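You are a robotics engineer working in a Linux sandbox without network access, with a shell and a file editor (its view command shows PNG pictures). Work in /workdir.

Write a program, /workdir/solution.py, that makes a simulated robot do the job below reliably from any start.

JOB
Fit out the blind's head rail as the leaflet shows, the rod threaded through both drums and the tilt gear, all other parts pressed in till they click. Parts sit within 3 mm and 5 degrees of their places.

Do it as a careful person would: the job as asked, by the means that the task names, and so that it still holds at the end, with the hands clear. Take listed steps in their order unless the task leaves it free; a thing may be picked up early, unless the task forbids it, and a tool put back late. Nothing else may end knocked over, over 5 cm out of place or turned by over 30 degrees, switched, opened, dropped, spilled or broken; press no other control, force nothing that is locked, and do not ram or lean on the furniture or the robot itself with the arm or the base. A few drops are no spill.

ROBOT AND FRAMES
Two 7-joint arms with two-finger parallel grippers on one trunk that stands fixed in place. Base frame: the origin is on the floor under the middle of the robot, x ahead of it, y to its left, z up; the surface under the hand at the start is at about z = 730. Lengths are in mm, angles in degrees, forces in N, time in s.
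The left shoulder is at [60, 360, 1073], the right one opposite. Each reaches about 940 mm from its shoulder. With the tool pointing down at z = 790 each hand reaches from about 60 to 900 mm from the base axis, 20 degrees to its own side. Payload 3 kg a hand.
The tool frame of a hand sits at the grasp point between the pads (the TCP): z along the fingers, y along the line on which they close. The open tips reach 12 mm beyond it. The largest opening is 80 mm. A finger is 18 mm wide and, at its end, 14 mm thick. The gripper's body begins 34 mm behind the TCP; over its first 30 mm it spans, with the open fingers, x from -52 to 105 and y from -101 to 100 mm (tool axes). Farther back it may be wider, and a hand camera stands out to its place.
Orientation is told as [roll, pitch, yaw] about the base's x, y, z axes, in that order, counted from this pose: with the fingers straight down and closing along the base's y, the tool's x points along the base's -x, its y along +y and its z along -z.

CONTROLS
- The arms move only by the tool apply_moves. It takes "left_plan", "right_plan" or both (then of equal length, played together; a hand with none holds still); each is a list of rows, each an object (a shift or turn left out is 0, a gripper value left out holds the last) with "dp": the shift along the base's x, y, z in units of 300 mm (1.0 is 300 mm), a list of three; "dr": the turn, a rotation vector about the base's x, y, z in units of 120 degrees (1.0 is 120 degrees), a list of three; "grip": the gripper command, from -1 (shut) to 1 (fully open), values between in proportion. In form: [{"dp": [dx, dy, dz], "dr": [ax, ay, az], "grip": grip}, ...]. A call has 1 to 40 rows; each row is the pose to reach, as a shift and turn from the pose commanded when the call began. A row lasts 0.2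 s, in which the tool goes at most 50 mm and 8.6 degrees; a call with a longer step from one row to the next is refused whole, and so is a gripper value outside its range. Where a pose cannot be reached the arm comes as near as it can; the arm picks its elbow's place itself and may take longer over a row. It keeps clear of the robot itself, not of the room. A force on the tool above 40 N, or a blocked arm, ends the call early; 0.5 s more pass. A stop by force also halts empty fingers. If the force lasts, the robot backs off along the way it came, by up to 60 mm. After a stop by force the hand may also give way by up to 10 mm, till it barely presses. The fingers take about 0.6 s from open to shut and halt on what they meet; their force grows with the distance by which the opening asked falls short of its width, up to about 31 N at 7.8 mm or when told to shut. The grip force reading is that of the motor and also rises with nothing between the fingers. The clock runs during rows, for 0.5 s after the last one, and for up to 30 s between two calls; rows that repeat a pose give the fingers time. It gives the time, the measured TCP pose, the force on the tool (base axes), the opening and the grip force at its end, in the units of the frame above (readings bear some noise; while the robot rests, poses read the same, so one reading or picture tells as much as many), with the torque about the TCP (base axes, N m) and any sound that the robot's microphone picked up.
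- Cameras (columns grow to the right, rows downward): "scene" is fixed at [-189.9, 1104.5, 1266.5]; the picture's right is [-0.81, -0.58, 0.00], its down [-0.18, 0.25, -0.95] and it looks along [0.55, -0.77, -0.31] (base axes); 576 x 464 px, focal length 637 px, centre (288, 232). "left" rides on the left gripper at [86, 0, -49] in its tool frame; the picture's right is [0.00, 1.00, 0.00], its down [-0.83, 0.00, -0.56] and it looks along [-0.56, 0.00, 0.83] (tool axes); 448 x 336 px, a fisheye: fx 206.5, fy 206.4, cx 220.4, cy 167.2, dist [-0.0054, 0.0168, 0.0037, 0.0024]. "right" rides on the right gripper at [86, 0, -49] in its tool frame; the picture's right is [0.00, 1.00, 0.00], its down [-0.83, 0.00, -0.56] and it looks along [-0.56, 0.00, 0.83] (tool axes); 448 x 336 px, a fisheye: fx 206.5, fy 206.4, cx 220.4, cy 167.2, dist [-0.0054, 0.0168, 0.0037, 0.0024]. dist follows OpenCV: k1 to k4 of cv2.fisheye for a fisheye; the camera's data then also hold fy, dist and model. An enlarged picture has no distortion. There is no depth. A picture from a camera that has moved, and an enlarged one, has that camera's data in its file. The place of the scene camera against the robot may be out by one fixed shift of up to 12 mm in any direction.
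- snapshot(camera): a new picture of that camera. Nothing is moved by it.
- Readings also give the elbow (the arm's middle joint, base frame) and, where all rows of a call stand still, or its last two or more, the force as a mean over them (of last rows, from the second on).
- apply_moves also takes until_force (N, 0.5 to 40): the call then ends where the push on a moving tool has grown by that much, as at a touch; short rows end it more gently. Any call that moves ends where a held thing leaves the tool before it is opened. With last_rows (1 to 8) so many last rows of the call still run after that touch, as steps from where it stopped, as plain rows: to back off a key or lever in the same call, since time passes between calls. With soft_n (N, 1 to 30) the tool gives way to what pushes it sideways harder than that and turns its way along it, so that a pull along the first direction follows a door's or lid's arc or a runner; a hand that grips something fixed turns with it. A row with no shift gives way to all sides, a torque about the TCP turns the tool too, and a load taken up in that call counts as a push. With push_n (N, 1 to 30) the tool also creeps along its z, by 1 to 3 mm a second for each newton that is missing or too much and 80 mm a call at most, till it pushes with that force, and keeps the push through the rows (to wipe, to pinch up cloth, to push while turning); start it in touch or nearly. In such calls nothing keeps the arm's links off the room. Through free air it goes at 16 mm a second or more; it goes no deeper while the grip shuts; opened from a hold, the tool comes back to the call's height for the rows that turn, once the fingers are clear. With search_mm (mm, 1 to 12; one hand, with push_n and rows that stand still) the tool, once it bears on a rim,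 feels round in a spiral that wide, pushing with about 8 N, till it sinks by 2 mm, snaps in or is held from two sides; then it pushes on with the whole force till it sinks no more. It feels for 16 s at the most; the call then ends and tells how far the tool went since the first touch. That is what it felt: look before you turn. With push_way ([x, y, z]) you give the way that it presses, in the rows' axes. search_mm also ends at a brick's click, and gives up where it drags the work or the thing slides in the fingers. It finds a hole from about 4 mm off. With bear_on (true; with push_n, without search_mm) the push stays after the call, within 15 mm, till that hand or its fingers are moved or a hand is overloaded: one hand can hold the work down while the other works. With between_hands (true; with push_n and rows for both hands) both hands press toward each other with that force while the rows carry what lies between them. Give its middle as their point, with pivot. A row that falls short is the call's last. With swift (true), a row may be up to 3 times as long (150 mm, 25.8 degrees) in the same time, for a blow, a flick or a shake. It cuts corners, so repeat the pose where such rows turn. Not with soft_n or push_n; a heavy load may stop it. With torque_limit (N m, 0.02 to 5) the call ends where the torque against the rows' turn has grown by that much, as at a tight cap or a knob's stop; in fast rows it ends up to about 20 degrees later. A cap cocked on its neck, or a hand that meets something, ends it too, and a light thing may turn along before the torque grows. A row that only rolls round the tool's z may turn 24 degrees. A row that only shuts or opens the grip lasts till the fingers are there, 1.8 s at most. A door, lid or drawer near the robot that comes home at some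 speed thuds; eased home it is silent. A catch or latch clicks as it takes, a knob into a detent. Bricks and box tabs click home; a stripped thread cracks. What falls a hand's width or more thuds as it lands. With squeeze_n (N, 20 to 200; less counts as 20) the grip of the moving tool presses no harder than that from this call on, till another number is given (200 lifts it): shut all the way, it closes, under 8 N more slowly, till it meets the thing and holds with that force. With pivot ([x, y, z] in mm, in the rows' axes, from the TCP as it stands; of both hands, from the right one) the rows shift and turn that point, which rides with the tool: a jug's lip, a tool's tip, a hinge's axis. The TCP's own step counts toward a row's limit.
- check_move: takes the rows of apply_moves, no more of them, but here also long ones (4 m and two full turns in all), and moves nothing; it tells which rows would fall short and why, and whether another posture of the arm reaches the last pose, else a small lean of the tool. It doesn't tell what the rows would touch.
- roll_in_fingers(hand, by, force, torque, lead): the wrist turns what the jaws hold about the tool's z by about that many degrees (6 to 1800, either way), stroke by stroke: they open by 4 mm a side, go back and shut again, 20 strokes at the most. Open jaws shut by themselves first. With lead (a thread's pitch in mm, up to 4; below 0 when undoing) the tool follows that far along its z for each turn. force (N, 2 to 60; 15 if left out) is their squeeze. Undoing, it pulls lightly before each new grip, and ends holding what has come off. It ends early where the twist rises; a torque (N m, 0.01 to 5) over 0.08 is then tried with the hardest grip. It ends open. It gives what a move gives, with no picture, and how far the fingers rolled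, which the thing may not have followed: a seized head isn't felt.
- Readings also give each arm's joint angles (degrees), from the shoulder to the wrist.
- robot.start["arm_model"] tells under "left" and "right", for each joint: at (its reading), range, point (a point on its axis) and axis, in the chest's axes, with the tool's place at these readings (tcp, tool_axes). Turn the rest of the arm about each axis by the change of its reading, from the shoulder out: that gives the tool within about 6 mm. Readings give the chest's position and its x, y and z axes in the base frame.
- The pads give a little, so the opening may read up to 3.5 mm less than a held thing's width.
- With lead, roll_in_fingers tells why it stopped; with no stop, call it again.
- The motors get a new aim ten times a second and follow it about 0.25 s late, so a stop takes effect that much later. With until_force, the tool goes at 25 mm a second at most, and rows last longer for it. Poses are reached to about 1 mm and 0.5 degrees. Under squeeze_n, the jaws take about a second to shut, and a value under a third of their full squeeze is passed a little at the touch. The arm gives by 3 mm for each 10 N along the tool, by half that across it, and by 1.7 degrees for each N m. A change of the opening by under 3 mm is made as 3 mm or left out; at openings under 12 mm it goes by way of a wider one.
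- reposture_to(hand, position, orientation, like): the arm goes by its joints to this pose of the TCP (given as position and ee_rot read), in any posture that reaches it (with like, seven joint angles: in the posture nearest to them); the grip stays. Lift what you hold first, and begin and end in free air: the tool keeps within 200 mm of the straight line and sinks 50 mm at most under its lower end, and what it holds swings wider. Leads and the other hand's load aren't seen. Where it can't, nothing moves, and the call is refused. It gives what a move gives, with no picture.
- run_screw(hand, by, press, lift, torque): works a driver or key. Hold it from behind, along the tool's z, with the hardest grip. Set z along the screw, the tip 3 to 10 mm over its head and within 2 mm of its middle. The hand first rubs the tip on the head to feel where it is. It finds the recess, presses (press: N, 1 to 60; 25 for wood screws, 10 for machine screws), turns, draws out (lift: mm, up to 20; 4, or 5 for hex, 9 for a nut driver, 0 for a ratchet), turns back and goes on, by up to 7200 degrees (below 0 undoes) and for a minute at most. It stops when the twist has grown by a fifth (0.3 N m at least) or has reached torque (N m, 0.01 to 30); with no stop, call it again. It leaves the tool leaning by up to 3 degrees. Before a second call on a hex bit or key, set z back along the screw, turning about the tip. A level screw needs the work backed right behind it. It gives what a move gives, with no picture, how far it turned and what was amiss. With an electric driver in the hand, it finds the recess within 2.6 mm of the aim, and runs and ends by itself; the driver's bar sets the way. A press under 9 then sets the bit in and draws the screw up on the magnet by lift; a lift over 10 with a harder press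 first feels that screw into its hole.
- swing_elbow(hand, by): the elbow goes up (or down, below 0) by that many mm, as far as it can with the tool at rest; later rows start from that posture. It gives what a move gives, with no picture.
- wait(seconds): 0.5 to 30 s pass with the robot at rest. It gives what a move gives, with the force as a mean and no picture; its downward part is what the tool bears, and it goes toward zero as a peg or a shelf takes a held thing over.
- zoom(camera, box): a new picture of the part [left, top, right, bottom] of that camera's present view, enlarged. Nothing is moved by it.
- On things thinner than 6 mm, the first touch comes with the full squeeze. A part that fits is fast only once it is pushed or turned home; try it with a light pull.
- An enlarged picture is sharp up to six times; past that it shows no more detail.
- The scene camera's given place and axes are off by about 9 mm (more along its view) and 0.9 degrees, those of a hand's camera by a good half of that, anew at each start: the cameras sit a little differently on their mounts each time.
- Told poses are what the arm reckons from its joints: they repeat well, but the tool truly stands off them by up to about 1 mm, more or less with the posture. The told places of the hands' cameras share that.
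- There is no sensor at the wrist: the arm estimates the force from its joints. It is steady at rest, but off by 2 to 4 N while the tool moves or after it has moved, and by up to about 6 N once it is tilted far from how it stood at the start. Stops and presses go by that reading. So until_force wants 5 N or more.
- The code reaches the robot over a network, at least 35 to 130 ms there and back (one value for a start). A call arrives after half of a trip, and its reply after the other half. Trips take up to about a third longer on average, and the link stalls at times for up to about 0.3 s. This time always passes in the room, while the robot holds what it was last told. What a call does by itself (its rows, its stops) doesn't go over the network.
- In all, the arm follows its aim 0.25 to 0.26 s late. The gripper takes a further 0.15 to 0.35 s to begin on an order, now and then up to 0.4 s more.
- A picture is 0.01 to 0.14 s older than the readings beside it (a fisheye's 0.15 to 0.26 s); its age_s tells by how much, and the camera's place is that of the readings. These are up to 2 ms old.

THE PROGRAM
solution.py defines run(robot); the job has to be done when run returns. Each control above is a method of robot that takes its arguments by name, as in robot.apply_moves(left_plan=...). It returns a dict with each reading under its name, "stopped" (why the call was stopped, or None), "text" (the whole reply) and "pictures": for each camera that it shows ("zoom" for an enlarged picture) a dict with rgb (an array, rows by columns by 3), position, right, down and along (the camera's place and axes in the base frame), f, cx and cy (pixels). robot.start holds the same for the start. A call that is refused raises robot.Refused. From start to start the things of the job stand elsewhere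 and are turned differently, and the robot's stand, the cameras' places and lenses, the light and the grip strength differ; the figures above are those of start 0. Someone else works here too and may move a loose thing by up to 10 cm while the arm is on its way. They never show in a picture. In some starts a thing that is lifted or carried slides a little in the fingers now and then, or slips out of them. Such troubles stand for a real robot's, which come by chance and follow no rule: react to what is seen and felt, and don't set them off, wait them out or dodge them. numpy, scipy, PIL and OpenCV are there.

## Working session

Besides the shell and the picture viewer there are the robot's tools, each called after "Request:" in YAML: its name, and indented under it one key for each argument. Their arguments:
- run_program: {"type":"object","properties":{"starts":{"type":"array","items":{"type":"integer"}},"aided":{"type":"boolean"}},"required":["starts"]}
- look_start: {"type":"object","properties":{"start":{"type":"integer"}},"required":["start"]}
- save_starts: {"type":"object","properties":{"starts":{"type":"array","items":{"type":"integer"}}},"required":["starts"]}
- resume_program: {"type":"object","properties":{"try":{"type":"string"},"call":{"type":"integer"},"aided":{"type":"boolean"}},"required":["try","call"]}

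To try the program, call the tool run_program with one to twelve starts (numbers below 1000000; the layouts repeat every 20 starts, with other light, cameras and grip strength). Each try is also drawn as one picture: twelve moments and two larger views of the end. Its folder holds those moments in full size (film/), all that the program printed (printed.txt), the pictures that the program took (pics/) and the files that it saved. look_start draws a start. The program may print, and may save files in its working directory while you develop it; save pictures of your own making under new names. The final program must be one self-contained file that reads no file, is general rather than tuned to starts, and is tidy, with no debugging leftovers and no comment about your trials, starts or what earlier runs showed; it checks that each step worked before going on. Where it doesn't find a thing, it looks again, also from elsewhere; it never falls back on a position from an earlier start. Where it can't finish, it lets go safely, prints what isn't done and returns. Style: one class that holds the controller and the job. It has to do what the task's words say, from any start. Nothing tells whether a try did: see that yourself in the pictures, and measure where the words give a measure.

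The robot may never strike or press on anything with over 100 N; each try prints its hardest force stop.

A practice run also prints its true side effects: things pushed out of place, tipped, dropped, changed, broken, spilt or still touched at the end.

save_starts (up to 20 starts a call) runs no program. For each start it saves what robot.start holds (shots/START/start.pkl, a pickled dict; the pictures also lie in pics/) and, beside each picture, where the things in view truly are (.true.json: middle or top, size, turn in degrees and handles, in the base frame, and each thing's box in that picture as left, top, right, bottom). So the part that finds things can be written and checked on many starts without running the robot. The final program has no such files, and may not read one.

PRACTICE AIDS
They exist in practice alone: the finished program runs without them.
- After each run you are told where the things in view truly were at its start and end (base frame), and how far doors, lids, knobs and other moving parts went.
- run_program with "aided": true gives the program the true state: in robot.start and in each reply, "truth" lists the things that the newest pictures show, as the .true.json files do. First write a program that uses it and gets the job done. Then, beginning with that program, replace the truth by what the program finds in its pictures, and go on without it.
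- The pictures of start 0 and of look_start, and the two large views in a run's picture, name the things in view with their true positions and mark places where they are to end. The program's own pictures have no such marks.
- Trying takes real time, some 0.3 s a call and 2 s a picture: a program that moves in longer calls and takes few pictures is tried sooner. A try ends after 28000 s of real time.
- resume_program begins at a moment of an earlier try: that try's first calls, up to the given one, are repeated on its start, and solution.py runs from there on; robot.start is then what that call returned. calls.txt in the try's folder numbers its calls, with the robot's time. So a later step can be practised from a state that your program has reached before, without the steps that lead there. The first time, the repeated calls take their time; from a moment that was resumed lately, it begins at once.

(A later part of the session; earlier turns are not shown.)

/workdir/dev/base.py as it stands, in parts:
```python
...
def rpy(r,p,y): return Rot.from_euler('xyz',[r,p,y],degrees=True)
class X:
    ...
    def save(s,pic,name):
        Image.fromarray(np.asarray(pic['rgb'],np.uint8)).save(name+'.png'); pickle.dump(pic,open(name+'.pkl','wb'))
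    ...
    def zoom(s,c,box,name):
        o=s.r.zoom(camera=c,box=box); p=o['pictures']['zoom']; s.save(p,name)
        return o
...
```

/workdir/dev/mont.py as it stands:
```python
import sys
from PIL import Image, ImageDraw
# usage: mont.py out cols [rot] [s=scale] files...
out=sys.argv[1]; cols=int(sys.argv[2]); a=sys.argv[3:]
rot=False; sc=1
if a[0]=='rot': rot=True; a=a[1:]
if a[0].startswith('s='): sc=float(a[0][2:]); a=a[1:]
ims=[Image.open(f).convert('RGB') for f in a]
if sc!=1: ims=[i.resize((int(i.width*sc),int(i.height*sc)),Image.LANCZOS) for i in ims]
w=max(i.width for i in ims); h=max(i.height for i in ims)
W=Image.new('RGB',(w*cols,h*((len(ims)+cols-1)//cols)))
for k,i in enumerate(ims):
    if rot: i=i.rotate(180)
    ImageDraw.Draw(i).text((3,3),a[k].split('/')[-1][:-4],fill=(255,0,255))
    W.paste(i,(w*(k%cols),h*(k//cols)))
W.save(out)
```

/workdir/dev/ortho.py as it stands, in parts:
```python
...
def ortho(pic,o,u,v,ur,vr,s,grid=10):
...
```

View /tmp/a.png

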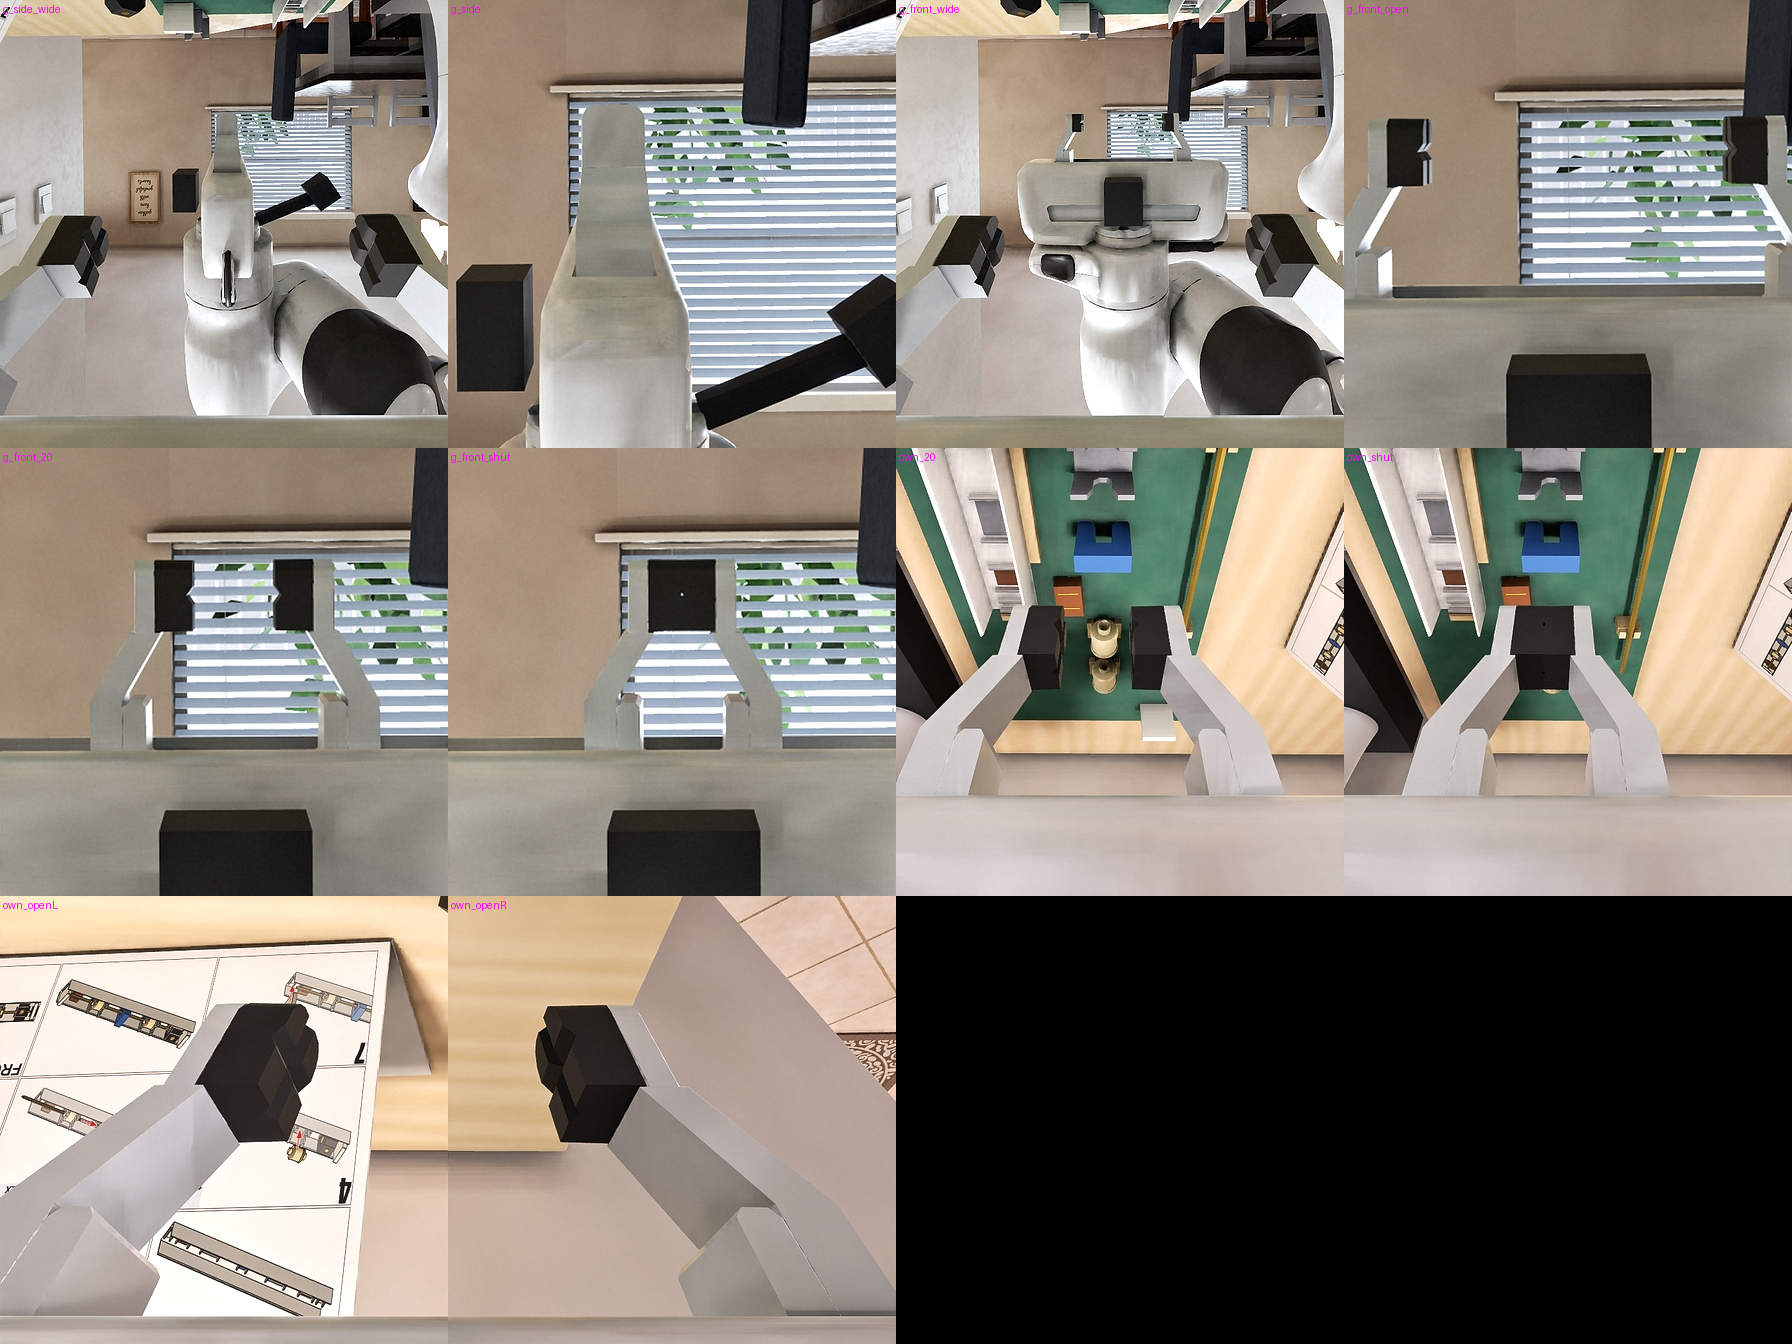

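View /tmp/b.png

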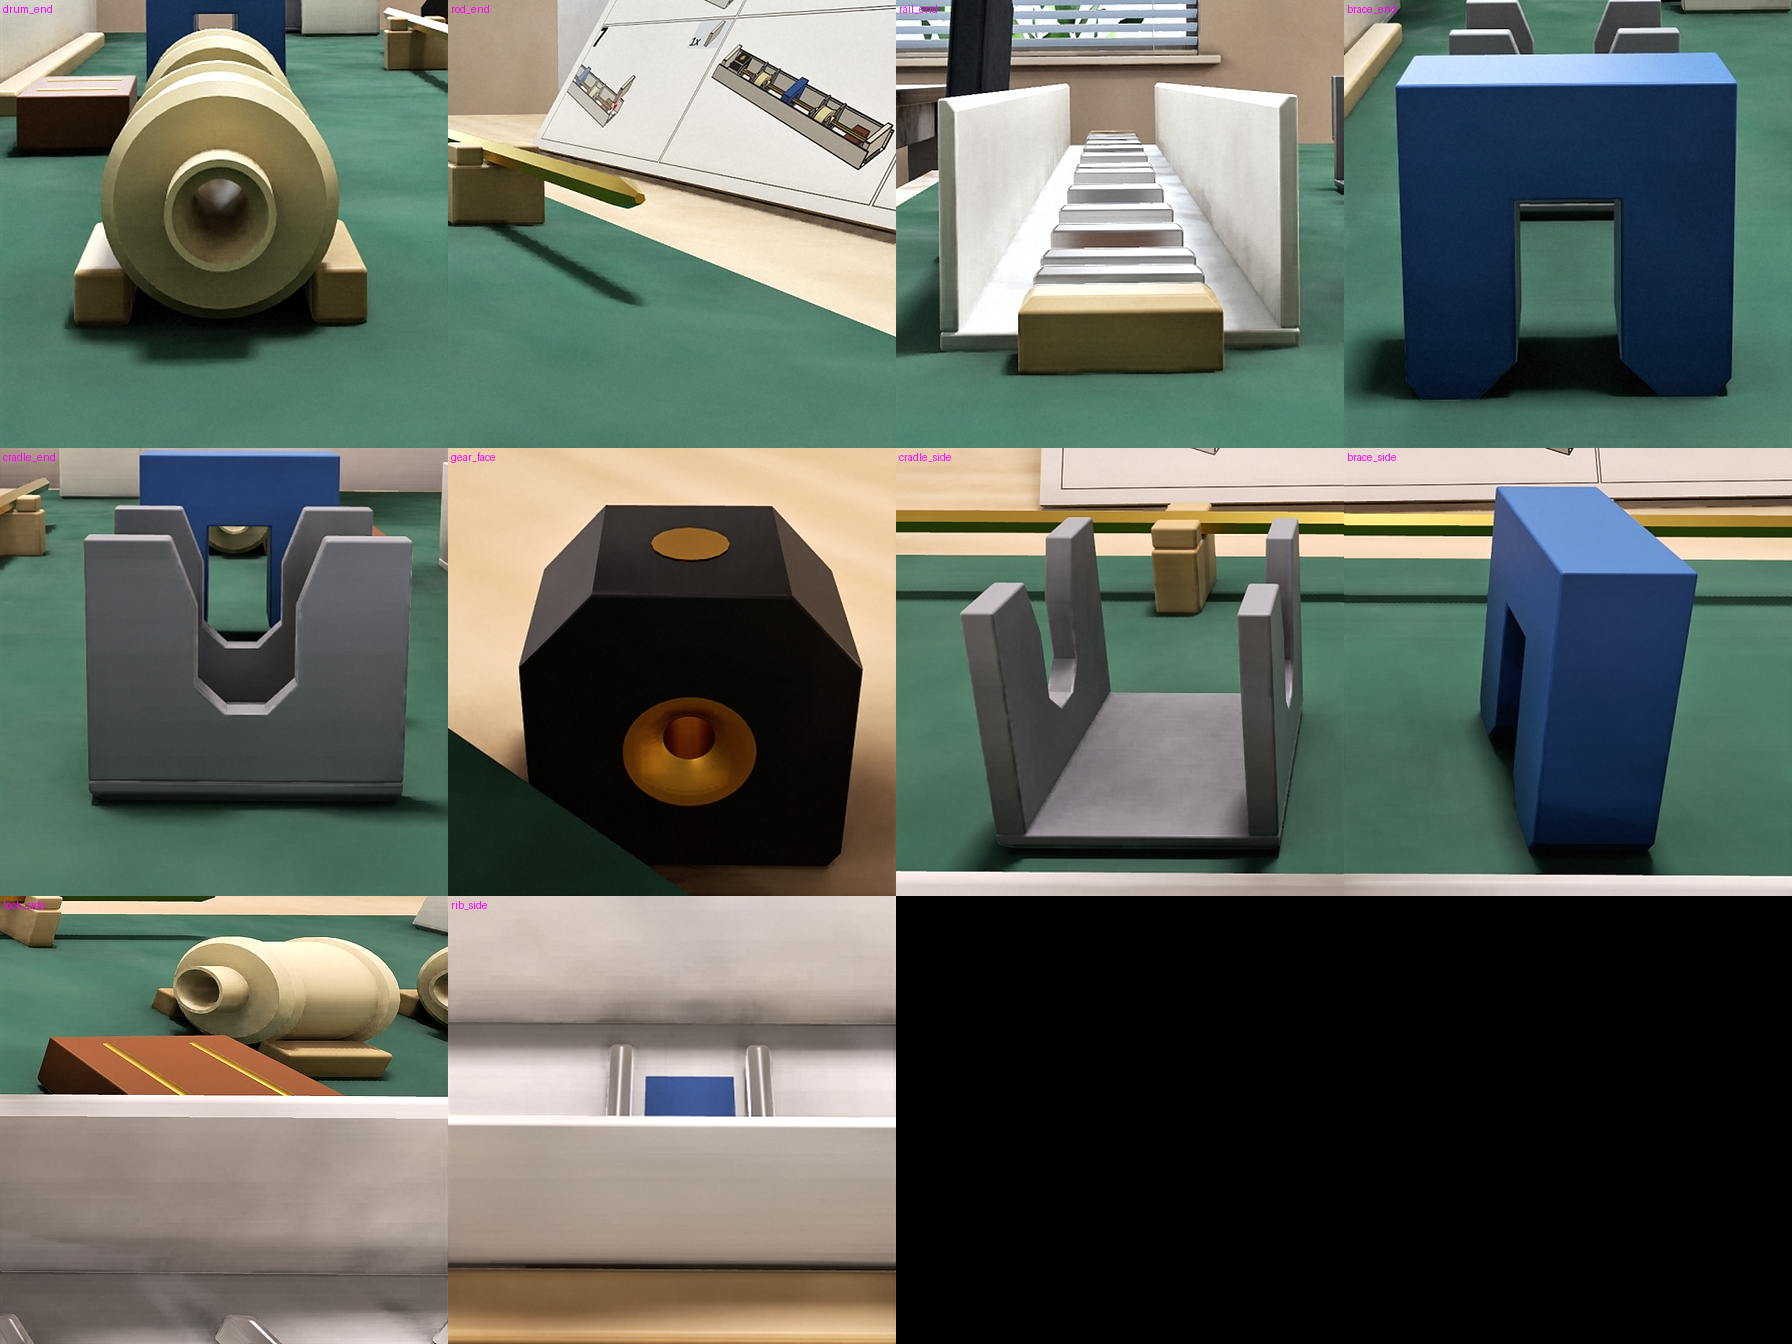

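```bash
cd /workdir; python3 - <<'EOF'
import sys; sys.path.insert(0,'dev')
from ortho import *
from PIL import Image
L=lambda n: pickle.load(open(f'runs/005_start0/{n}.pkl','rb'))
s=8;R=(-35,35)
a=np.radians(44)
ims=[ortho(L('drum_end'),[448,-178,766],[1,0,0],[0,0,-1],R,R,s,5),
ortho(L('rail_end'),[340,-33,768],[1,0,0],[0,0,-1],R,R,s,5),
ortho(L('brace_end'),[448,77,773],[1,0,0],[0,0,-1],R,R,s,5),
ortho(L('cradle_end'),[448,195,769],[-1,0,0],[0,0,-1],R,R,s,5),
ortho(L('gear_face'),[605-17*np.cos(a),361-17*np.sin(a),755],[np.sin(a),-np.cos(a),0],[0,0,-1],R,R,s,5),
ortho(L('cradle_side'),[423,172,769],[0,-1,0],[0,0,-1],R,R,s,5),
ortho(L('g_front_20'),[450,191,950],[1,0,0],[0,0,-1],(-42,42),(-60,24),s*70/84,5),
ortho(L('g_side'),[450,146,950],[1,0,0],[0,0,-1],(-42,42),(-60,24),s*70/84,5),
ortho(pickle.load(open('runs/004_start0/drumA.pkl','rb')),[448,-68,766],[0,1,0],[.83,0,.56],R,R,s,5),
]
ims=[i[:560,:560] for i in ims]
Image.fromarray(np.vstack([np.hstack(ims[i:i+3]) for i in (0,3,6)])).save('/tmp/a.png')
ims=[ortho(L('g_side_wide'),[450,200,950],[1,0,0],[0,0,-1],(-160,160),(-300,30),2.5,20),ortho(L('g_front_wide'),[450,200,950],[1,0,0],[0,0,-1],(-160,160),(-300,30),2.5,20)]
Image.fromarray(np.hstack(ims)).save('/tmp/b.png')
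EOF
```

```text
(no output)
```

View /tmp/a.png

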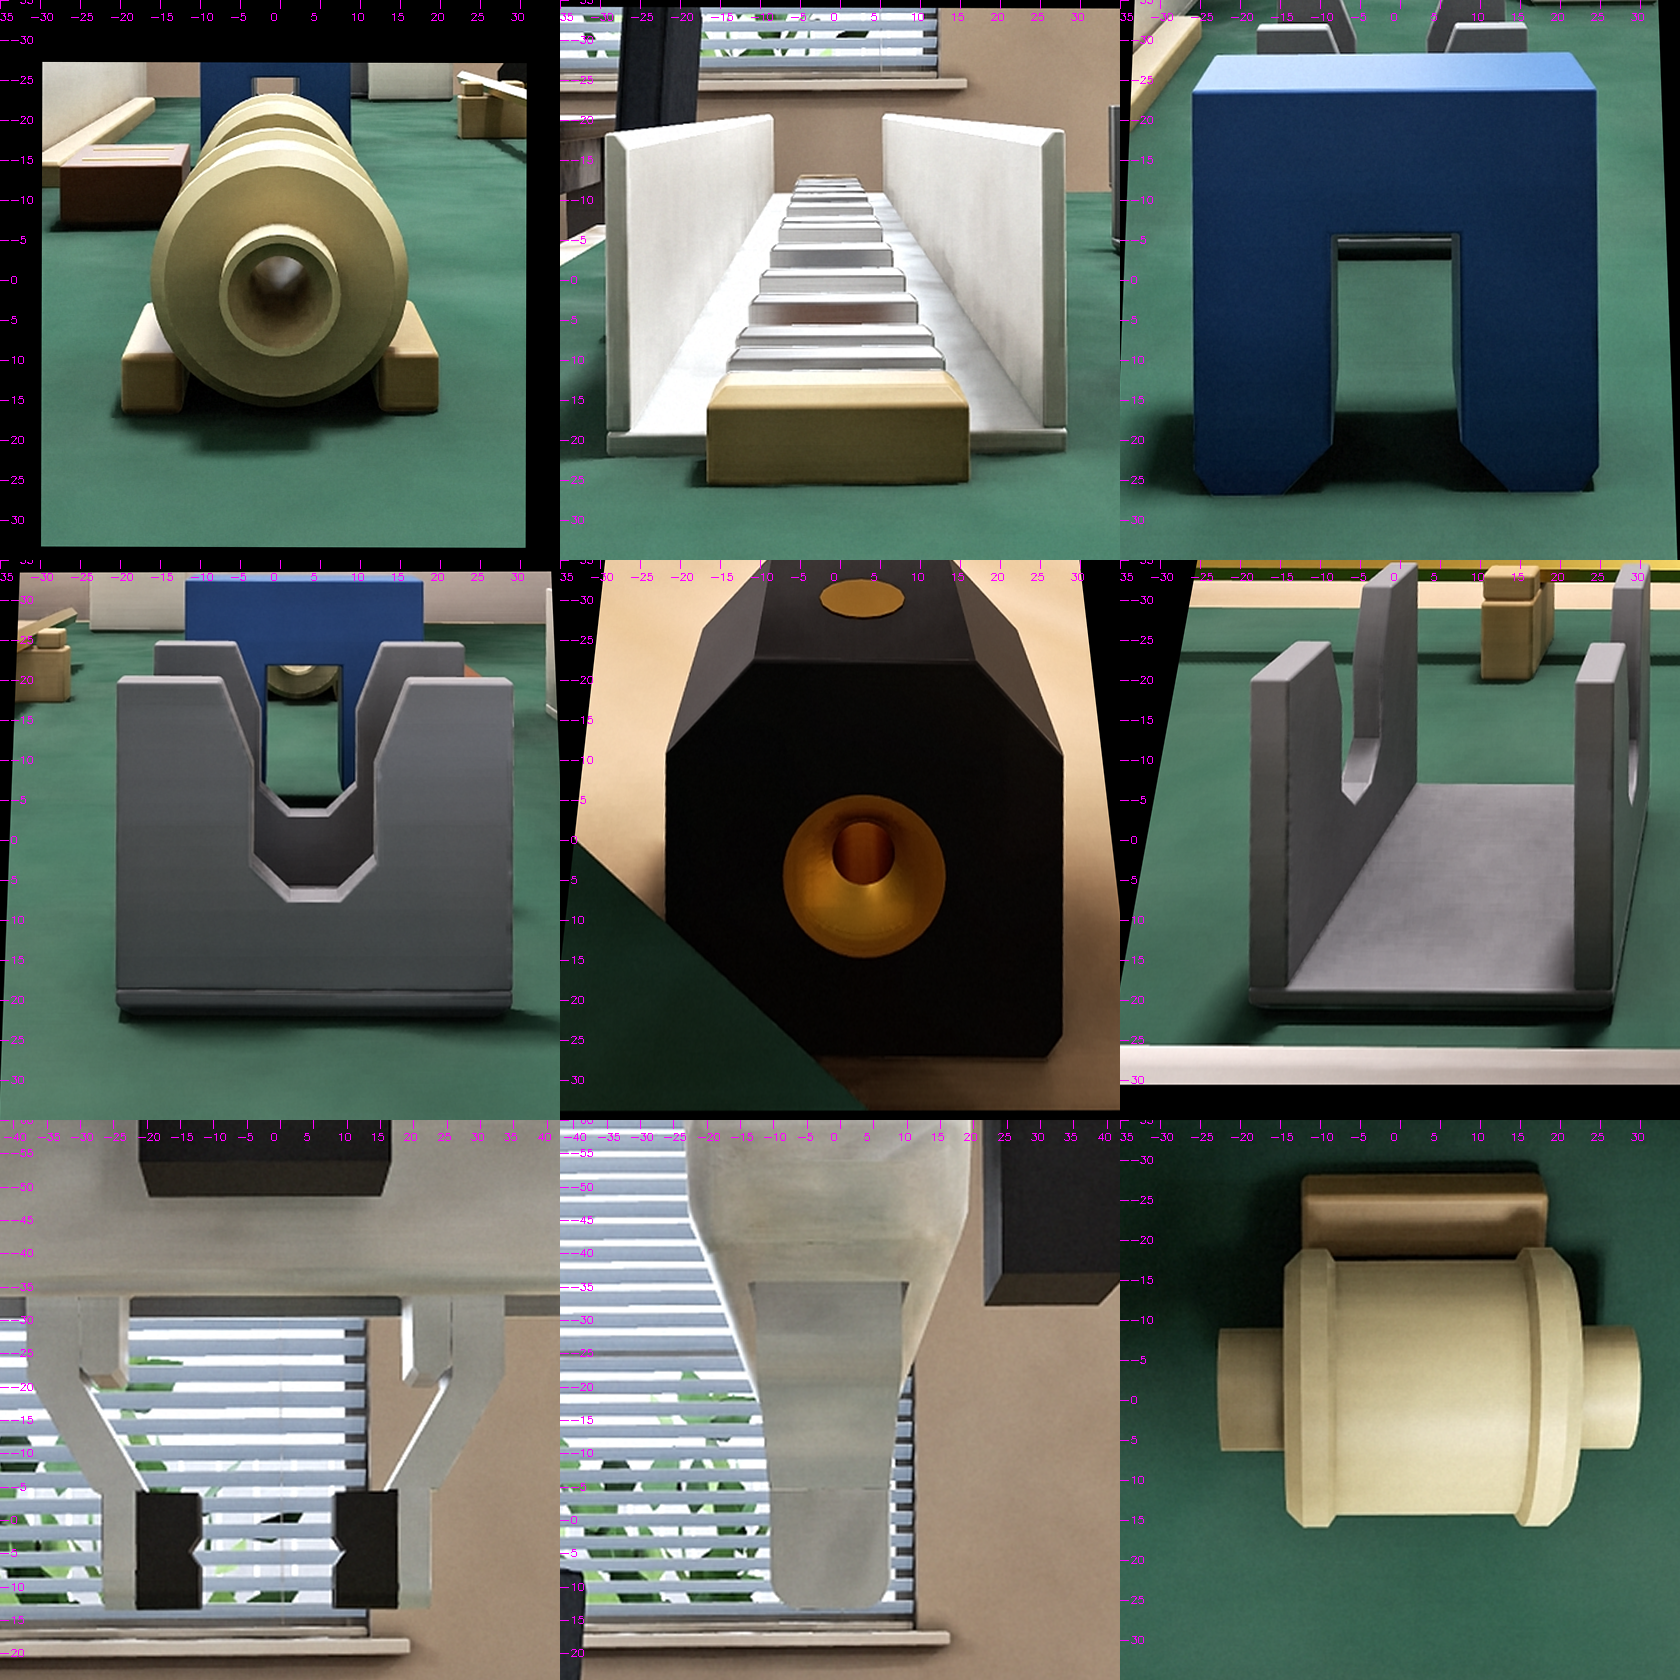

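View /tmp/b.png

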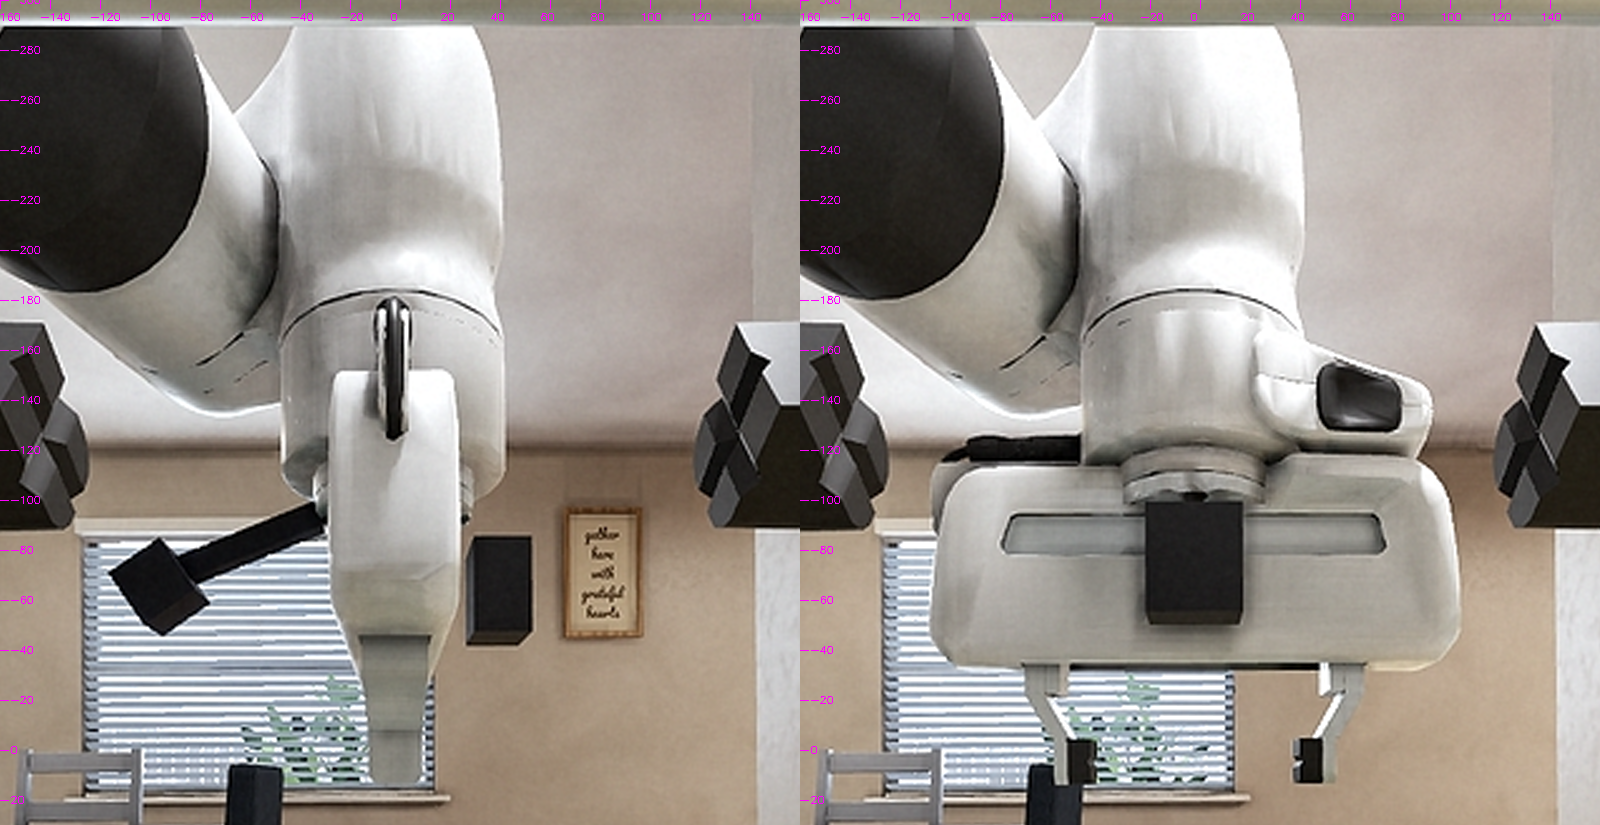

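```bash
cd /workdir; cat > dev/base2.py <<'EOF'
class Y(X):
    def rep(s,h,o,tag):
        extra=[l for l in o['text'].split('\n') if not l.startswith(('t:','left_','right_','chest','left j','right j'))]
        print(f"{tag:10s} t{o['t']} p{o[h+'_position']} r{o[h+'_ee_rot']} F{o[h+'_wrist_force']} T{o[h+'_wrist_torque']} o{o[h+'_opening']} g{o[h+'_grip_force']}",o['stopped'] or '',extra or '', [k for k in o if k not in s.keys] or '')
    keys={'stopped', 'text', 't', 'left_position', 'left_ee_rot', 'left_wrist_force', 'left_wrist_torque', 'left_opening', 'left_grip_force', 'left_joint angles', 'left_elbow', 'right_position', 'right_ee_rot', 'right_wrist_force', 'right_wrist_torque', 'right_opening', 'right_grip_force', 'right_joint angles', 'right_elbow', "right joints allow a turn about the tool's z of","left joints allow a turn about the tool's z of", 'chest position', 'chest axes', 'truth', 'pictures'}
    def meas(s,h): return np.array(s.last[h+'_position'],float),Rot.from_euler('xyz',s.last[h+'_ee_rot'],degrees=True)
    def go(s,h,p=None,rot=None,w=None,step=40,astep=8,hold=1,tag='go',**kw):
        p0,r0=s.cmd[h]; p=p0 if p is None else np.array(p,float); rot=r0 if rot is None else rot
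        rv=(rot*r0.inv()).as_rotvec(degrees=True)
        n=int(max(1,np.ceil(np.linalg.norm(p-p0)/step),np.ceil(np.linalg.norm(rv)/astep)))
        rows=[dict(dp=((p-p0)*k/n/300).tolist(),dr=(rv*k/n/120).tolist()) for k in range(1,n+1)]
        if w is not None:
            for r in rows: r['grip']=w/40-1
        rows+= [rows[-1]]*hold
        o=s.r.apply_moves(**{h+'_plan':rows},**kw)
        s.last=o; s.cmd[h]=[p,rot]
        if o['stopped'] or 'push_n' in kw: s.cmd[h]=[s.meas(h)[0],rot]
        s.rep(h,o,tag)
        return o
    def trim(s,h,p,rot):
        m,mr=s.meas(h); c,cr=s.cmd[h]
        s.go(h,c+np.array(p)-m,rot*mr.inv()*cr,tag='trim'); 
    def truth(s,c,names):
        o=s.r.snapshot(camera=c)
        print('   truth',[(t['name'],t['centre'],t['yaw'],t['tilt'],t['foot_top_z']) for t in o.get('truth',[]) if t['name'] in names])
    def part(s,h,name,src,yaw,zg,seat,zs,w,wopen,wrel):
        print('=====',name)
        r=rpy(0,0,yaw)
        s.go(h,[src[0],src[1],860],r,w=wopen)
        s.go(h,[src[0],src[1],zg],step=20)
        s.trim(h,[src[0],src[1],zg],r)
        s.go(h,w=0,hold=3,tag='shut')
        s.go(h,[src[0],src[1],860],r,step=25)
        r=rpy(0,0,0)
        s.go(h,[seat[0],seat[1],860],r)
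        s.go(h,[seat[0],seat[1],zs+45],r,step=20)
        s.trim(h,[seat[0],seat[1],zs+45],r)
        s.zoom(h,[140,176,300,336],name.replace(' ','_')+str(s.n)+'a')
        c=s.cmd[h][0]
        s.go(h,c-[0,0,50],step=5,until_force=8,tag='down')
        s.go(h,hold=9,push_n=25,tag='push')
        s.go(h,hold=2,tag='rest')
        s.zoom(h,[140,176,300,336],name.replace(' ','_')+str(s.n)+'b')
        s.go(h,w=wrel,hold=3,tag='open')
        s.go(h,[seat[0],seat[1],860],r,step=20)
        s.truth(h,[name,'head rail']); s.n+=1
EOF
cat dev/base.py dev/base2.py > solution.py; cat >> solution.py <<'EOF'
def run(robot):
    x=Y(robot)
    x.go('right',[450,-300,950],rpy(0,0,0))
    x.part('left','cord lock',[409,-4],92,768,[340,22],770.5,30,50,38)
    x.part('left','tilt gear',[605,361],-46,768,[340,377],788.5,34,54,42)
    x.part('left','end plug',[530,407],0,797,[340,416],799.5,12,30,19)
    x.part('left','drum cradle',[448,172],0,770,[340,102],772.5,46,66,54)
    x.part('left','drum cradle',[512,461],14,770,[340,292],772.5,46,66,54)
    x.go('left',[450,400,950],rpy(0,0,0))
    x.part('right','tape drum',[448,-68],0,769.5,[340,292],776.5,50,66,58)
    x.part('right','tape drum',[448,-153],0,769.5,[340,102],776.5,50,66,58)
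EOF
```

```text
(no output)
```

Request:
run_program:
  starts: [0]
  aided: true

```text
start 0: the program ran to its end; ended at 174 s after 114 calls; force stops 2, the hardest at 40 N; side effects: none; picture: runs/006_start0/film.png
truly, at the start (base frame, mm): tape drum middle [448.0, -68.0, 766.0], turned -90.0 degrees; tape drum middle [448.0, -153.0, 766.0], turned -90.0 degrees; tilt rod middle [541.0, 67.0, 769.0], turned -90.0 degrees; cord lock middle [409.0, -4.0, 756.0], turned -178.0 degrees; end plug middle [530.0, 407.0, 773.0], turned -90.0 degrees; drum cradle middle [512.0, 461.0, 769.0], turned 104.0 degrees; end plug middle [530.0, -273.0, 773.0], turned -90.0 degrees; drum cradle middle [448.0, 172.0, 769.0], turned -90.0 degrees; tilt gear middle [605.0, 361.0, 755.0], turned -136.0 degrees; centre brace middle [448.0, 87.0, 773.0], turned -90.0 degrees; teal work board middle [420.0, 67.0, 751.0], turned -90.0 degrees; head rail middle [340.0, 197.0, 768.0], turned -90.0 degrees; leaflet middle [788.0, 76.0, 863.0], turned -86.0 degrees
truly, at the end (base frame, mm): tape drum middle [340.0, 293.0, 774.0], turned -89.0 degrees; tape drum middle [340.0, 102.0, 774.0], turned -90.0 degrees; tilt rod middle [541.0, 67.0, 769.0], turned -90.0 degrees; cord lock middle [339.0, 22.0, 760.0], turned 90.0 degrees; end plug middle [340.0, 416.0, 776.0], turned -90.0 degrees; drum cradle middle [340.0, 292.0, 773.0], turned 91.0 degrees; end plug middle [530.0, -273.0, 773.0], turned -90.0 degrees; drum cradle middle [340.0, 102.0, 773.0], turned -90.0 degrees; tilt gear middle [340.0, 377.0, 776.0], turned -90.0 degrees; centre brace middle [448.0, 87.0, 773.0], turned -90.0 degrees; head rail middle [340.0, 197.0, 768.0], turned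 -90.0 degrees; teal work board middle [420.0, 67.0, 751.0], turned -90.0 degrees; leaflet middle [788.0, 76.0, 863.0], turned -86.0 degrees
] o65.8 g0.1  ['stops so far: 2, the hardest at 40 N'] ['stops so far']
shut       t157.4 p[447.8, -152.9, 769.0] r[0.0, 0.1, 0.1] F[-3.0, -0.6, -2.9] T[0.12, -0.26, -0.09] o49.8 g31.1  ['stops so far: 2, the hardest at 40 N'] ['left_mean force', 'right_mean force', 'stops so far']
go         t159.0 p[446.9, -152.5, 859.8] r[0.0, 0.1, 0.0] F[-2.7, -0.9, -1.8] T[-0.01, -0.31, -0.25] o49.8 g31.1  ['stops so far: 2, the hardest at 40 N'] ['stops so far']
go         t161.2 p[339.5, 102.8, 859.6] r[0.0, 0.1, 0.0] F[-1.1, -2.9, -1.7] T[0.17, -0.21, 0.06] o49.8 g31.2  ['stops so far: 2, the hardest at 40 N'] ['stops so far']
go         t162.3 p[339.6, 102.7, 821.3] r[0.0, 0.0, 0.1] F[-1.9, -1.1, -2.1] T[0.2, -0.24, 0.14] o49.8 g30.7  ['stops so far: 2, the hardest at 40 N'] ['stops so far']
trim       t163.3 p[340.1, 101.4, 821.4] r[0.0, 0.1, 0.0] F[-1.2, -0.5, -2.6] T[0.09, -0.14, 0.07] o49.8 g30.7  ['stops so far: 2, the hardest at 40 N'] ['stops so far']
down       t166.3 p[339.0, 101.7, 777.1] r[0.0, 0.1, 0.1] F[-1.1, -0.9, -1.5] T[0.12, -0.26, 0.07] o49.8 g31.3 stopped in row 11 (right hand): the force on the tool changed by as much as was asked; the commanded pose now lies on the row's line, as far along as the tool got ['stops so far: 2, the hardest at 40 N', "stopped in row 11 (right hand): the force on the tool changed by as much as was asked; the commanded pose now lies on the row's line, as far along as the tool got"] ['stops so far', 'stopped in row 11 (right hand)']
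push       t168.9 p[339.2, 102.1, 776.9] r[0.1, -0.2, 0.2] F[-6.9, -10.4, 25.2] T[0.0, -0.27, 0.11] o49.8 g30.8  ['stops so far: 2, the hardest at 40 N'] ['left_mean force', 'right_mean force', 'stops so far']
rest       t170.1 p[339.6, 102.2, 777.0] r[0.1, -0.2, 0.2] F[-6.7, -9.8, 24.9] T[-0.01, -0.28, 0.11] o49.8 g31.4  ['stops so far: 2, the hardest at 40 N'] ['left_mean force', 'right_mean force', 'stops so far']
open       t172.5 p[339.6, 102.1, 777.1] r[0.1, -0.2, 0.2] F[-1.3, -1.6, -2.7] T[0.13, -0.24, 0.01] o57.8 g0.0  ['stops so far: 2, the hardest at 40 N'] ['left_mean force', 'right_mean force', 'stops so far']
go         t174.3 p[340.3, 101.5, 849.9] r[-0.2, 0.2, 0.2] F[-1.4, -1.4, -1.9] T[0.09, -0.25, -0.23] o57.8 g0.1  ['stops so far: 2, the hardest at 40 N'] ['stops so far']
   truth [('tape drum', [340.0, 293.0, 774.0], -89.0, 0, [757.0, 791.0]), ('tape drum', [340.0, 102.0, 774.0], -90.0, 0, [757.0, 791.0]), ('head rail', [340.0, 197.0, 768.0], -90.0, 0, [748.0, 788.0])]
```

```bash
cd /workdir/runs/006_start0; sed -e "s/\['left_mean force', 'right_mean force'[^]]*\]//; s/\['stops so far'[^]]*\]//; s/\['stops so far: [^]]*\]//; s/\[\"stopped in.*//; s/the commanded pose now lies on the row's line, as far along as the tool got//" printed.txt | grep -v '^go' | cut -c1-330; python3 ../../dev/mont.py /tmp/a.png 5 s=0.8 $(ls *[0-9][ab].png | sed 's/.*\([0-9][ab]\).png/\1 &/' | sort | cut -d' ' -f2)
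```

```text
===== cord lock
trim       t9.2 p[412.6, -4.2, 773.0] r[0.7, 0.2, 92.3] F[17.3, 2.7, 25.3] T[-0.07, 1.59, -0.13] o47.5 g0.1   
shut       t10.3 p[407.5, -2.4, 766.5] r[0.5, -0.2, 92.4] F[1.5, 1.9, 3.9] T[-0.25, 0.25, 0.09] o29.2 g31.4 stopped in row 1 (left hand): the force on the tool passed its limit at 40 N (the readings are from after the stop); the commanded pose is now the measured one  
trim       t17.6 p[339.9, 22.1, 816.5] r[0.0, 0.0, 0.1] F[3.6, 3.4, -1.4] T[-0.26, 0.56, 0.1] o29.2 g31.0   
down       t19.4 p[340.2, 21.4, 802.5] r[0.0, 0.0, 0.1] F[1.5, 1.6, -1.0] T[-0.1, 0.36, -0.04] o29.2 g31.4 stopped in row 5 (left hand): the force on the tool changed by as much as was asked;   
push       t22.0 p[340.6, 21.7, 770.5] r[-0.1, 0.0, 0.2] F[-0.1, 7.0, 25.9] T[-0.13, 0.21, 0.05] o29.2 g30.9   
rest       t23.2 p[340.7, 21.6, 770.5] r[-0.1, 0.0, 0.2] F[-0.1, 6.8, 26.0] T[-0.11, 0.21, 0.06] o29.2 g31.1   
open       t25.7 p[340.6, 21.6, 770.9] r[0.0, 0.0, 0.1] F[2.3, 2.0, 0.2] T[-0.19, 0.27, 0.06] o38.2 g0.2   
   truth [('cord lock', [339.0, 22.0, 760.0], 90.0, 0, [752.0, 768.0]), ('head rail', [339.0, 197.0, 768.0], -90.0, 0, [748.0, 788.0])]
===== tilt gear
trim       t33.5 p[604.6, 361.5, 765.9] r[0.5, 0.0, -46.2] F[2.1, 2.2, -1.2] T[-0.16, 0.39, 0.01] o54.2 g0.0   
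shut       t35.4 p[604.6, 361.5, 765.8] r[0.5, 0.0, -46.2] F[1.9, 2.4, -1.2] T[-0.19, 0.39, 0.01] o34.0 g31.0   
trim       t42.3 p[339.5, 377.1, 833.1] r[0.2, -0.2, 0.3] F[1.2, 2.2, -1.2] T[-0.18, 0.19, -0.13] o34.0 g31.1   
down       t45.3 p[339.9, 376.3, 787.0] r[0.3, -0.1, 0.3] F[2.6, 3.7, -4.2] T[-0.23, 0.31, -0.05] o34.0 g31.0 stopped in row 11 (left hand): the force on the tool changed by as much as was asked;  ['heard: snap', 'stops so far: 1, the hardest at 40 N', "stopped in row 11 (left hand): the force on the tool changed by as much as w
push       t47.9 p[340.1, 376.4, 786.9] r[0.2, -0.2, 0.2] F[0.1, 0.1, 24.2] T[-0.3, 0.4, -0.04] o34.0 g30.4   
rest       t49.1 p[340.2, 376.5, 786.8] r[0.2, -0.2, 0.2] F[0.2, 0.2, 24.1] T[-0.32, 0.4, -0.03] o34.0 g30.4   
open       t52.0 p[340.0, 376.4, 786.9] r[0.2, -0.2, 0.2] F[2.9, 3.3, -1.0] T[-0.26, 0.29, -0.01] o42.0 g0.1   
   truth [('tilt gear', [340.0, 377.0, 776.0], -90.0, 0, [751.0, 801.0]), ('head rail', [340.0, 197.0, 768.0], -90.0, 0, [748.0, 788.0])]
===== end plug
trim       t58.1 p[530.4, 407.0, 797.2] r[0.1, 0.1, 0.3] F[2.4, 1.1, -0.1] T[-0.15, 0.32, 0.04] o30.0 g0.1   
shut       t59.9 p[530.4, 407.0, 797.1] r[0.1, 0.1, 0.3] F[2.4, 1.2, -0.2] T[-0.15, 0.34, 0.04] o11.5 g31.2   
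trim       t65.0 p[340.4, 416.4, 844.1] r[0.1, 0.0, 0.3] F[0.4, 3.1, -1.9] T[-0.26, 0.01, -0.1] o11.2 g31.0   
down       t66.9 p[340.5, 416.3, 826.9] r[0.1, 0.1, 0.3] F[2.5, 3.0, -3.8] T[-0.3, 0.25, 0.09] o11.2 g31.0 stopped in row 5 (left hand): the force on the tool changed by as much as was asked;   
push       t69.5 p[340.8, 416.1, 799.9] r[0.0, 0.0, 0.2] F[0.1, -1.9, 18.2] T[-0.31, 0.31, 0.04] o11.5 g30.8  ['heard: snap', 'stops so far: 1, the hardest at 40 N'] 
rest       t70.7 p[340.8, 416.2, 799.9] r[0.0, 0.0, 0.2] F[0.6, -1.4, 18.1] T[-0.33, 0.3, 0.02] o11.5 g31.0   
open       t73.2 p[340.9, 416.8, 800.0] r[0.0, 0.1, 0.3] F[2.6, 4.5, 0.5] T[-0.2, 0.32, -0.09] o19.0 g0.1   
   truth [('end plug', [340.0, 415.0, 776.0], -90.0, 1, [751.0, 801.0]), ('end plug', [530.0, -273.0, 773.0], -90.0, 0, [748.0, 798.0]), ('head rail', [339.0, 196.0, 768.0], -90.0, 0, [748.0, 788.0])]
===== drum cradle
trim       t79.8 p[448.6, 172.4, 769.0] r[0.4, 0.0, -0.1] F[2.7, 1.4, 0.3] T[-0.12, 0.3, 0.08] o66.5 g0.1   
shut       t81.6 p[448.6, 172.3, 768.8] r[0.5, 0.0, -0.1] F[2.8, 1.5, 0.2] T[-0.12, 0.37, 0.11] o45.8 g30.6   
trim       t87.1 p[339.3, 102.2, 817.6] r[0.2, 0.0, 0.0] F[2.3, 4.4, 0.0] T[-0.47, 0.3, 0.12] o45.8 g30.8   
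down       t90.2 p[339.6, 101.4, 771.9] r[0.3, 0.0, 0.0] F[0.5, 2.5, 0.3] T[-0.24, -0.04, 0.06] o45.8 g30.8 stopped in row 11 (left hand): the force on the tool changed by as much as was asked;  ['heard: snap', 'stops so far: 1, the hardest at 40 N', "stopped in row 11 (left hand): the force on the tool changed by as much as was
push       t92.8 p[339.8, 101.3, 771.8] r[0.2, 0.0, 0.0] F[-5.2, 4.1, 24.2] T[-0.22, 0.06, 0.0] o45.8 g31.1   
rest       t94.0 p[339.8, 101.3, 771.8] r[0.2, 0.0, 0.0] F[-5.0, 4.0, 24.2] T[-0.21, 0.05, 0.02] o45.8 g31.3   
open       t96.4 p[339.8, 101.4, 771.8] r[0.2, -0.1, 0.0] F[-0.4, 3.2, 2.3] T[-0.36, 0.04, -0.04] o53.8 g0.1   
   truth [('drum cradle', [512.0, 461.0, 769.0], 104.0, 0, [748.0, 791.0]), ('drum cradle', [339.0, 102.0, 773.0], -90.0, 0, [751.0, 794.0]), ('head rail', [340.0, 197.0, 768.0], -90.0, 0, [748.0, 788.0])]
===== drum cradle
trim       t104.1 p[512.1, 461.1, 769.8] r[-0.1, -0.2, 13.8] F[1.5, 2.4, 0.2] T[-0.05, 0.16, -0.15] o65.8 g0.1   
shut       t105.9 p[512.1, 461.2, 769.6] r[-0.1, -0.2, 13.8] F[1.3, 2.5, 0.1] T[-0.1, 0.17, -0.13] o45.8 g30.9   
trim       t112.0 p[339.5, 292.0, 817.9] r[0.3, 0.2, 0.3] F[3.6, 2.7, -3.5] T[-0.22, 0.42, 0.05] o45.8 g31.4   
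down       t114.9 p[340.2, 291.6, 775.8] r[0.3, 0.2, 0.2] F[1.6, 1.1, -0.2] T[-0.05, 0.2, 0.0] o45.8 g30.8 stopped in row 10 (left hand): the force on the tool changed by as much as was asked;   
push       t117.5 p[339.9, 291.5, 772.2] r[0.1, 0.1, 0.3] F[-5.0, -2.5, 22.9] T[-0.08, 0.07, -0.12] o45.8 g31.1  ['heard: snap', 'stops so far: 1, the hardest at 40 N'] 
rest       t118.7 p[339.9, 291.5, 772.2] r[0.1, 0.1, 0.3] F[-4.7, -2.2, 23.4] T[-0.08, 0.08, -0.09] o45.8 g31.3   
open       t121.6 p[339.7, 291.5, 772.2] r[0.1, 0.1, 0.3] F[0.9, 1.3, 0.0] T[-0.05, 0.03, 0.01] o53.8 g0.1   
   truth [('drum cradle', [340.0, 292.0, 773.0], 91.0, 0, [751.0, 794.0]), ('drum cradle', [339.0, 102.0, 773.0], -90.0, 0, [751.0, 794.0]), ('head rail', [339.0, 197.0, 768.0], -90.0, 0, [748.0, 788.0])]
===== tape drum
trim       t130.4 p[448.3, -67.6, 769.5] r[0.0, 0.0, 0.1] F[-0.8, -1.6, -1.3] T[0.18, -0.07, -0.2] o66.0 g0.1   
shut       t132.2 p[448.3, -67.6, 769.5] r[0.0, 0.0, 0.1] F[-0.7, -1.8, -1.5] T[0.2, -0.07, -0.2] o49.8 g31.1   
trim       t138.5 p[339.9, 291.9, 821.7] r[0.0, 0.0, 0.1] F[-1.6, -1.9, -1.3] T[0.33, -0.24, -0.21] o49.8 g31.1   
down       t141.5 p[339.8, 292.2, 777.9] r[0.0, 0.0, 0.1] F[-2.4, -0.7, 0.5] T[0.14, -0.2, 0.07] o49.8 g30.9 stopped in row 11 (right hand): the force on the tool changed by as much as was asked;   
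push       t144.1 p[340.1, 293.1, 777.8] r[0.1, -0.3, 0.5] F[-5.4, -10.9, 23.5] T[-0.05, -0.21, 0.31] o49.8 g31.1   
rest       t145.3 p[340.1, 293.3, 777.8] r[0.1, -0.3, 0.5] F[-5.7, -8.4, 22.4] T[-0.06, -0.21, 0.3] o49.8 g31.3   
open       t148.1 p[340.1, 293.0, 777.9] r[0.1, -0.3, 0.6] F[-3.0, -0.5, -1.6] T[0.08, -0.24, -0.09] o57.8 g0.1   
   truth [('tape drum', [340.0, 293.0, 774.0], -89.0, 0, [757.0, 791.0]), ('tape drum', [448.0, -153.0, 766.0], -90.0, 0, [749.0, 783.0]), ('head rail', [340.0, 197.0, 768.0], -90.0, 0, [748.0, 788.0])]
===== tape drum
trim       t155.6 p[447.8, -152.9, 769.0] r[0.0, 0.1, 0.1] F[-2.8, -0.7, -3.0] T[0.09, -0.24, -0.08] o65.8 g0.1   
shut       t157.4 p[447.8, -152.9, 769.0] r[0.0, 0.1, 0.1] F[-3.0, -0.6, -2.9] T[0.12, -0.26, -0.09] o49.8 g31.1   
trim       t163.3 p[340.1, 101.4, 821.4] r[0.0, 0.1, 0.0] F[-1.2, -0.5, -2.6] T[0.09, -0.14, 0.07] o49.8 g30.7   
down       t166.3 p[339.0, 101.7, 777.1] r[0.0, 0.1, 0.1] F[-1.1, -0.9, -1.5] T[0.12, -0.26, 0.07] o49.8 g31.3 stopped in row 11 (right hand): the force on the tool changed by as much as was asked;   
push       t168.9 p[339.2, 102.1, 776.9] r[0.1, -0.2, 0.2] F[-6.9, -10.4, 25.2] T[0.0, -0.27, 0.11] o49.8 g30.8   
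rest       t170.1 p[339.6, 102.2, 777.0] r[0.1, -0.2, 0.2] F[-6.7, -9.8, 24.9] T[-0.01, -0.28, 0.11] o49.8 g31.4   
open       t172.5 p[339.6, 102.1, 777.1] r[0.1, -0.2, 0.2] F[-1.3, -1.6, -2.7] T[0.13, -0.24, 0.01] o57.8 g0.0   
   truth [('tape drum', [340.0, 293.0, 774.0], -89.0, 0, [757.0, 791.0]), ('tape drum', [340.0, 102.0, 774.0], -90.0, 0, [757.0, 791.0]), ('head rail', [340.0, 197.0, 768.0], -90.0, 0, [748.0, 788.0])]
```

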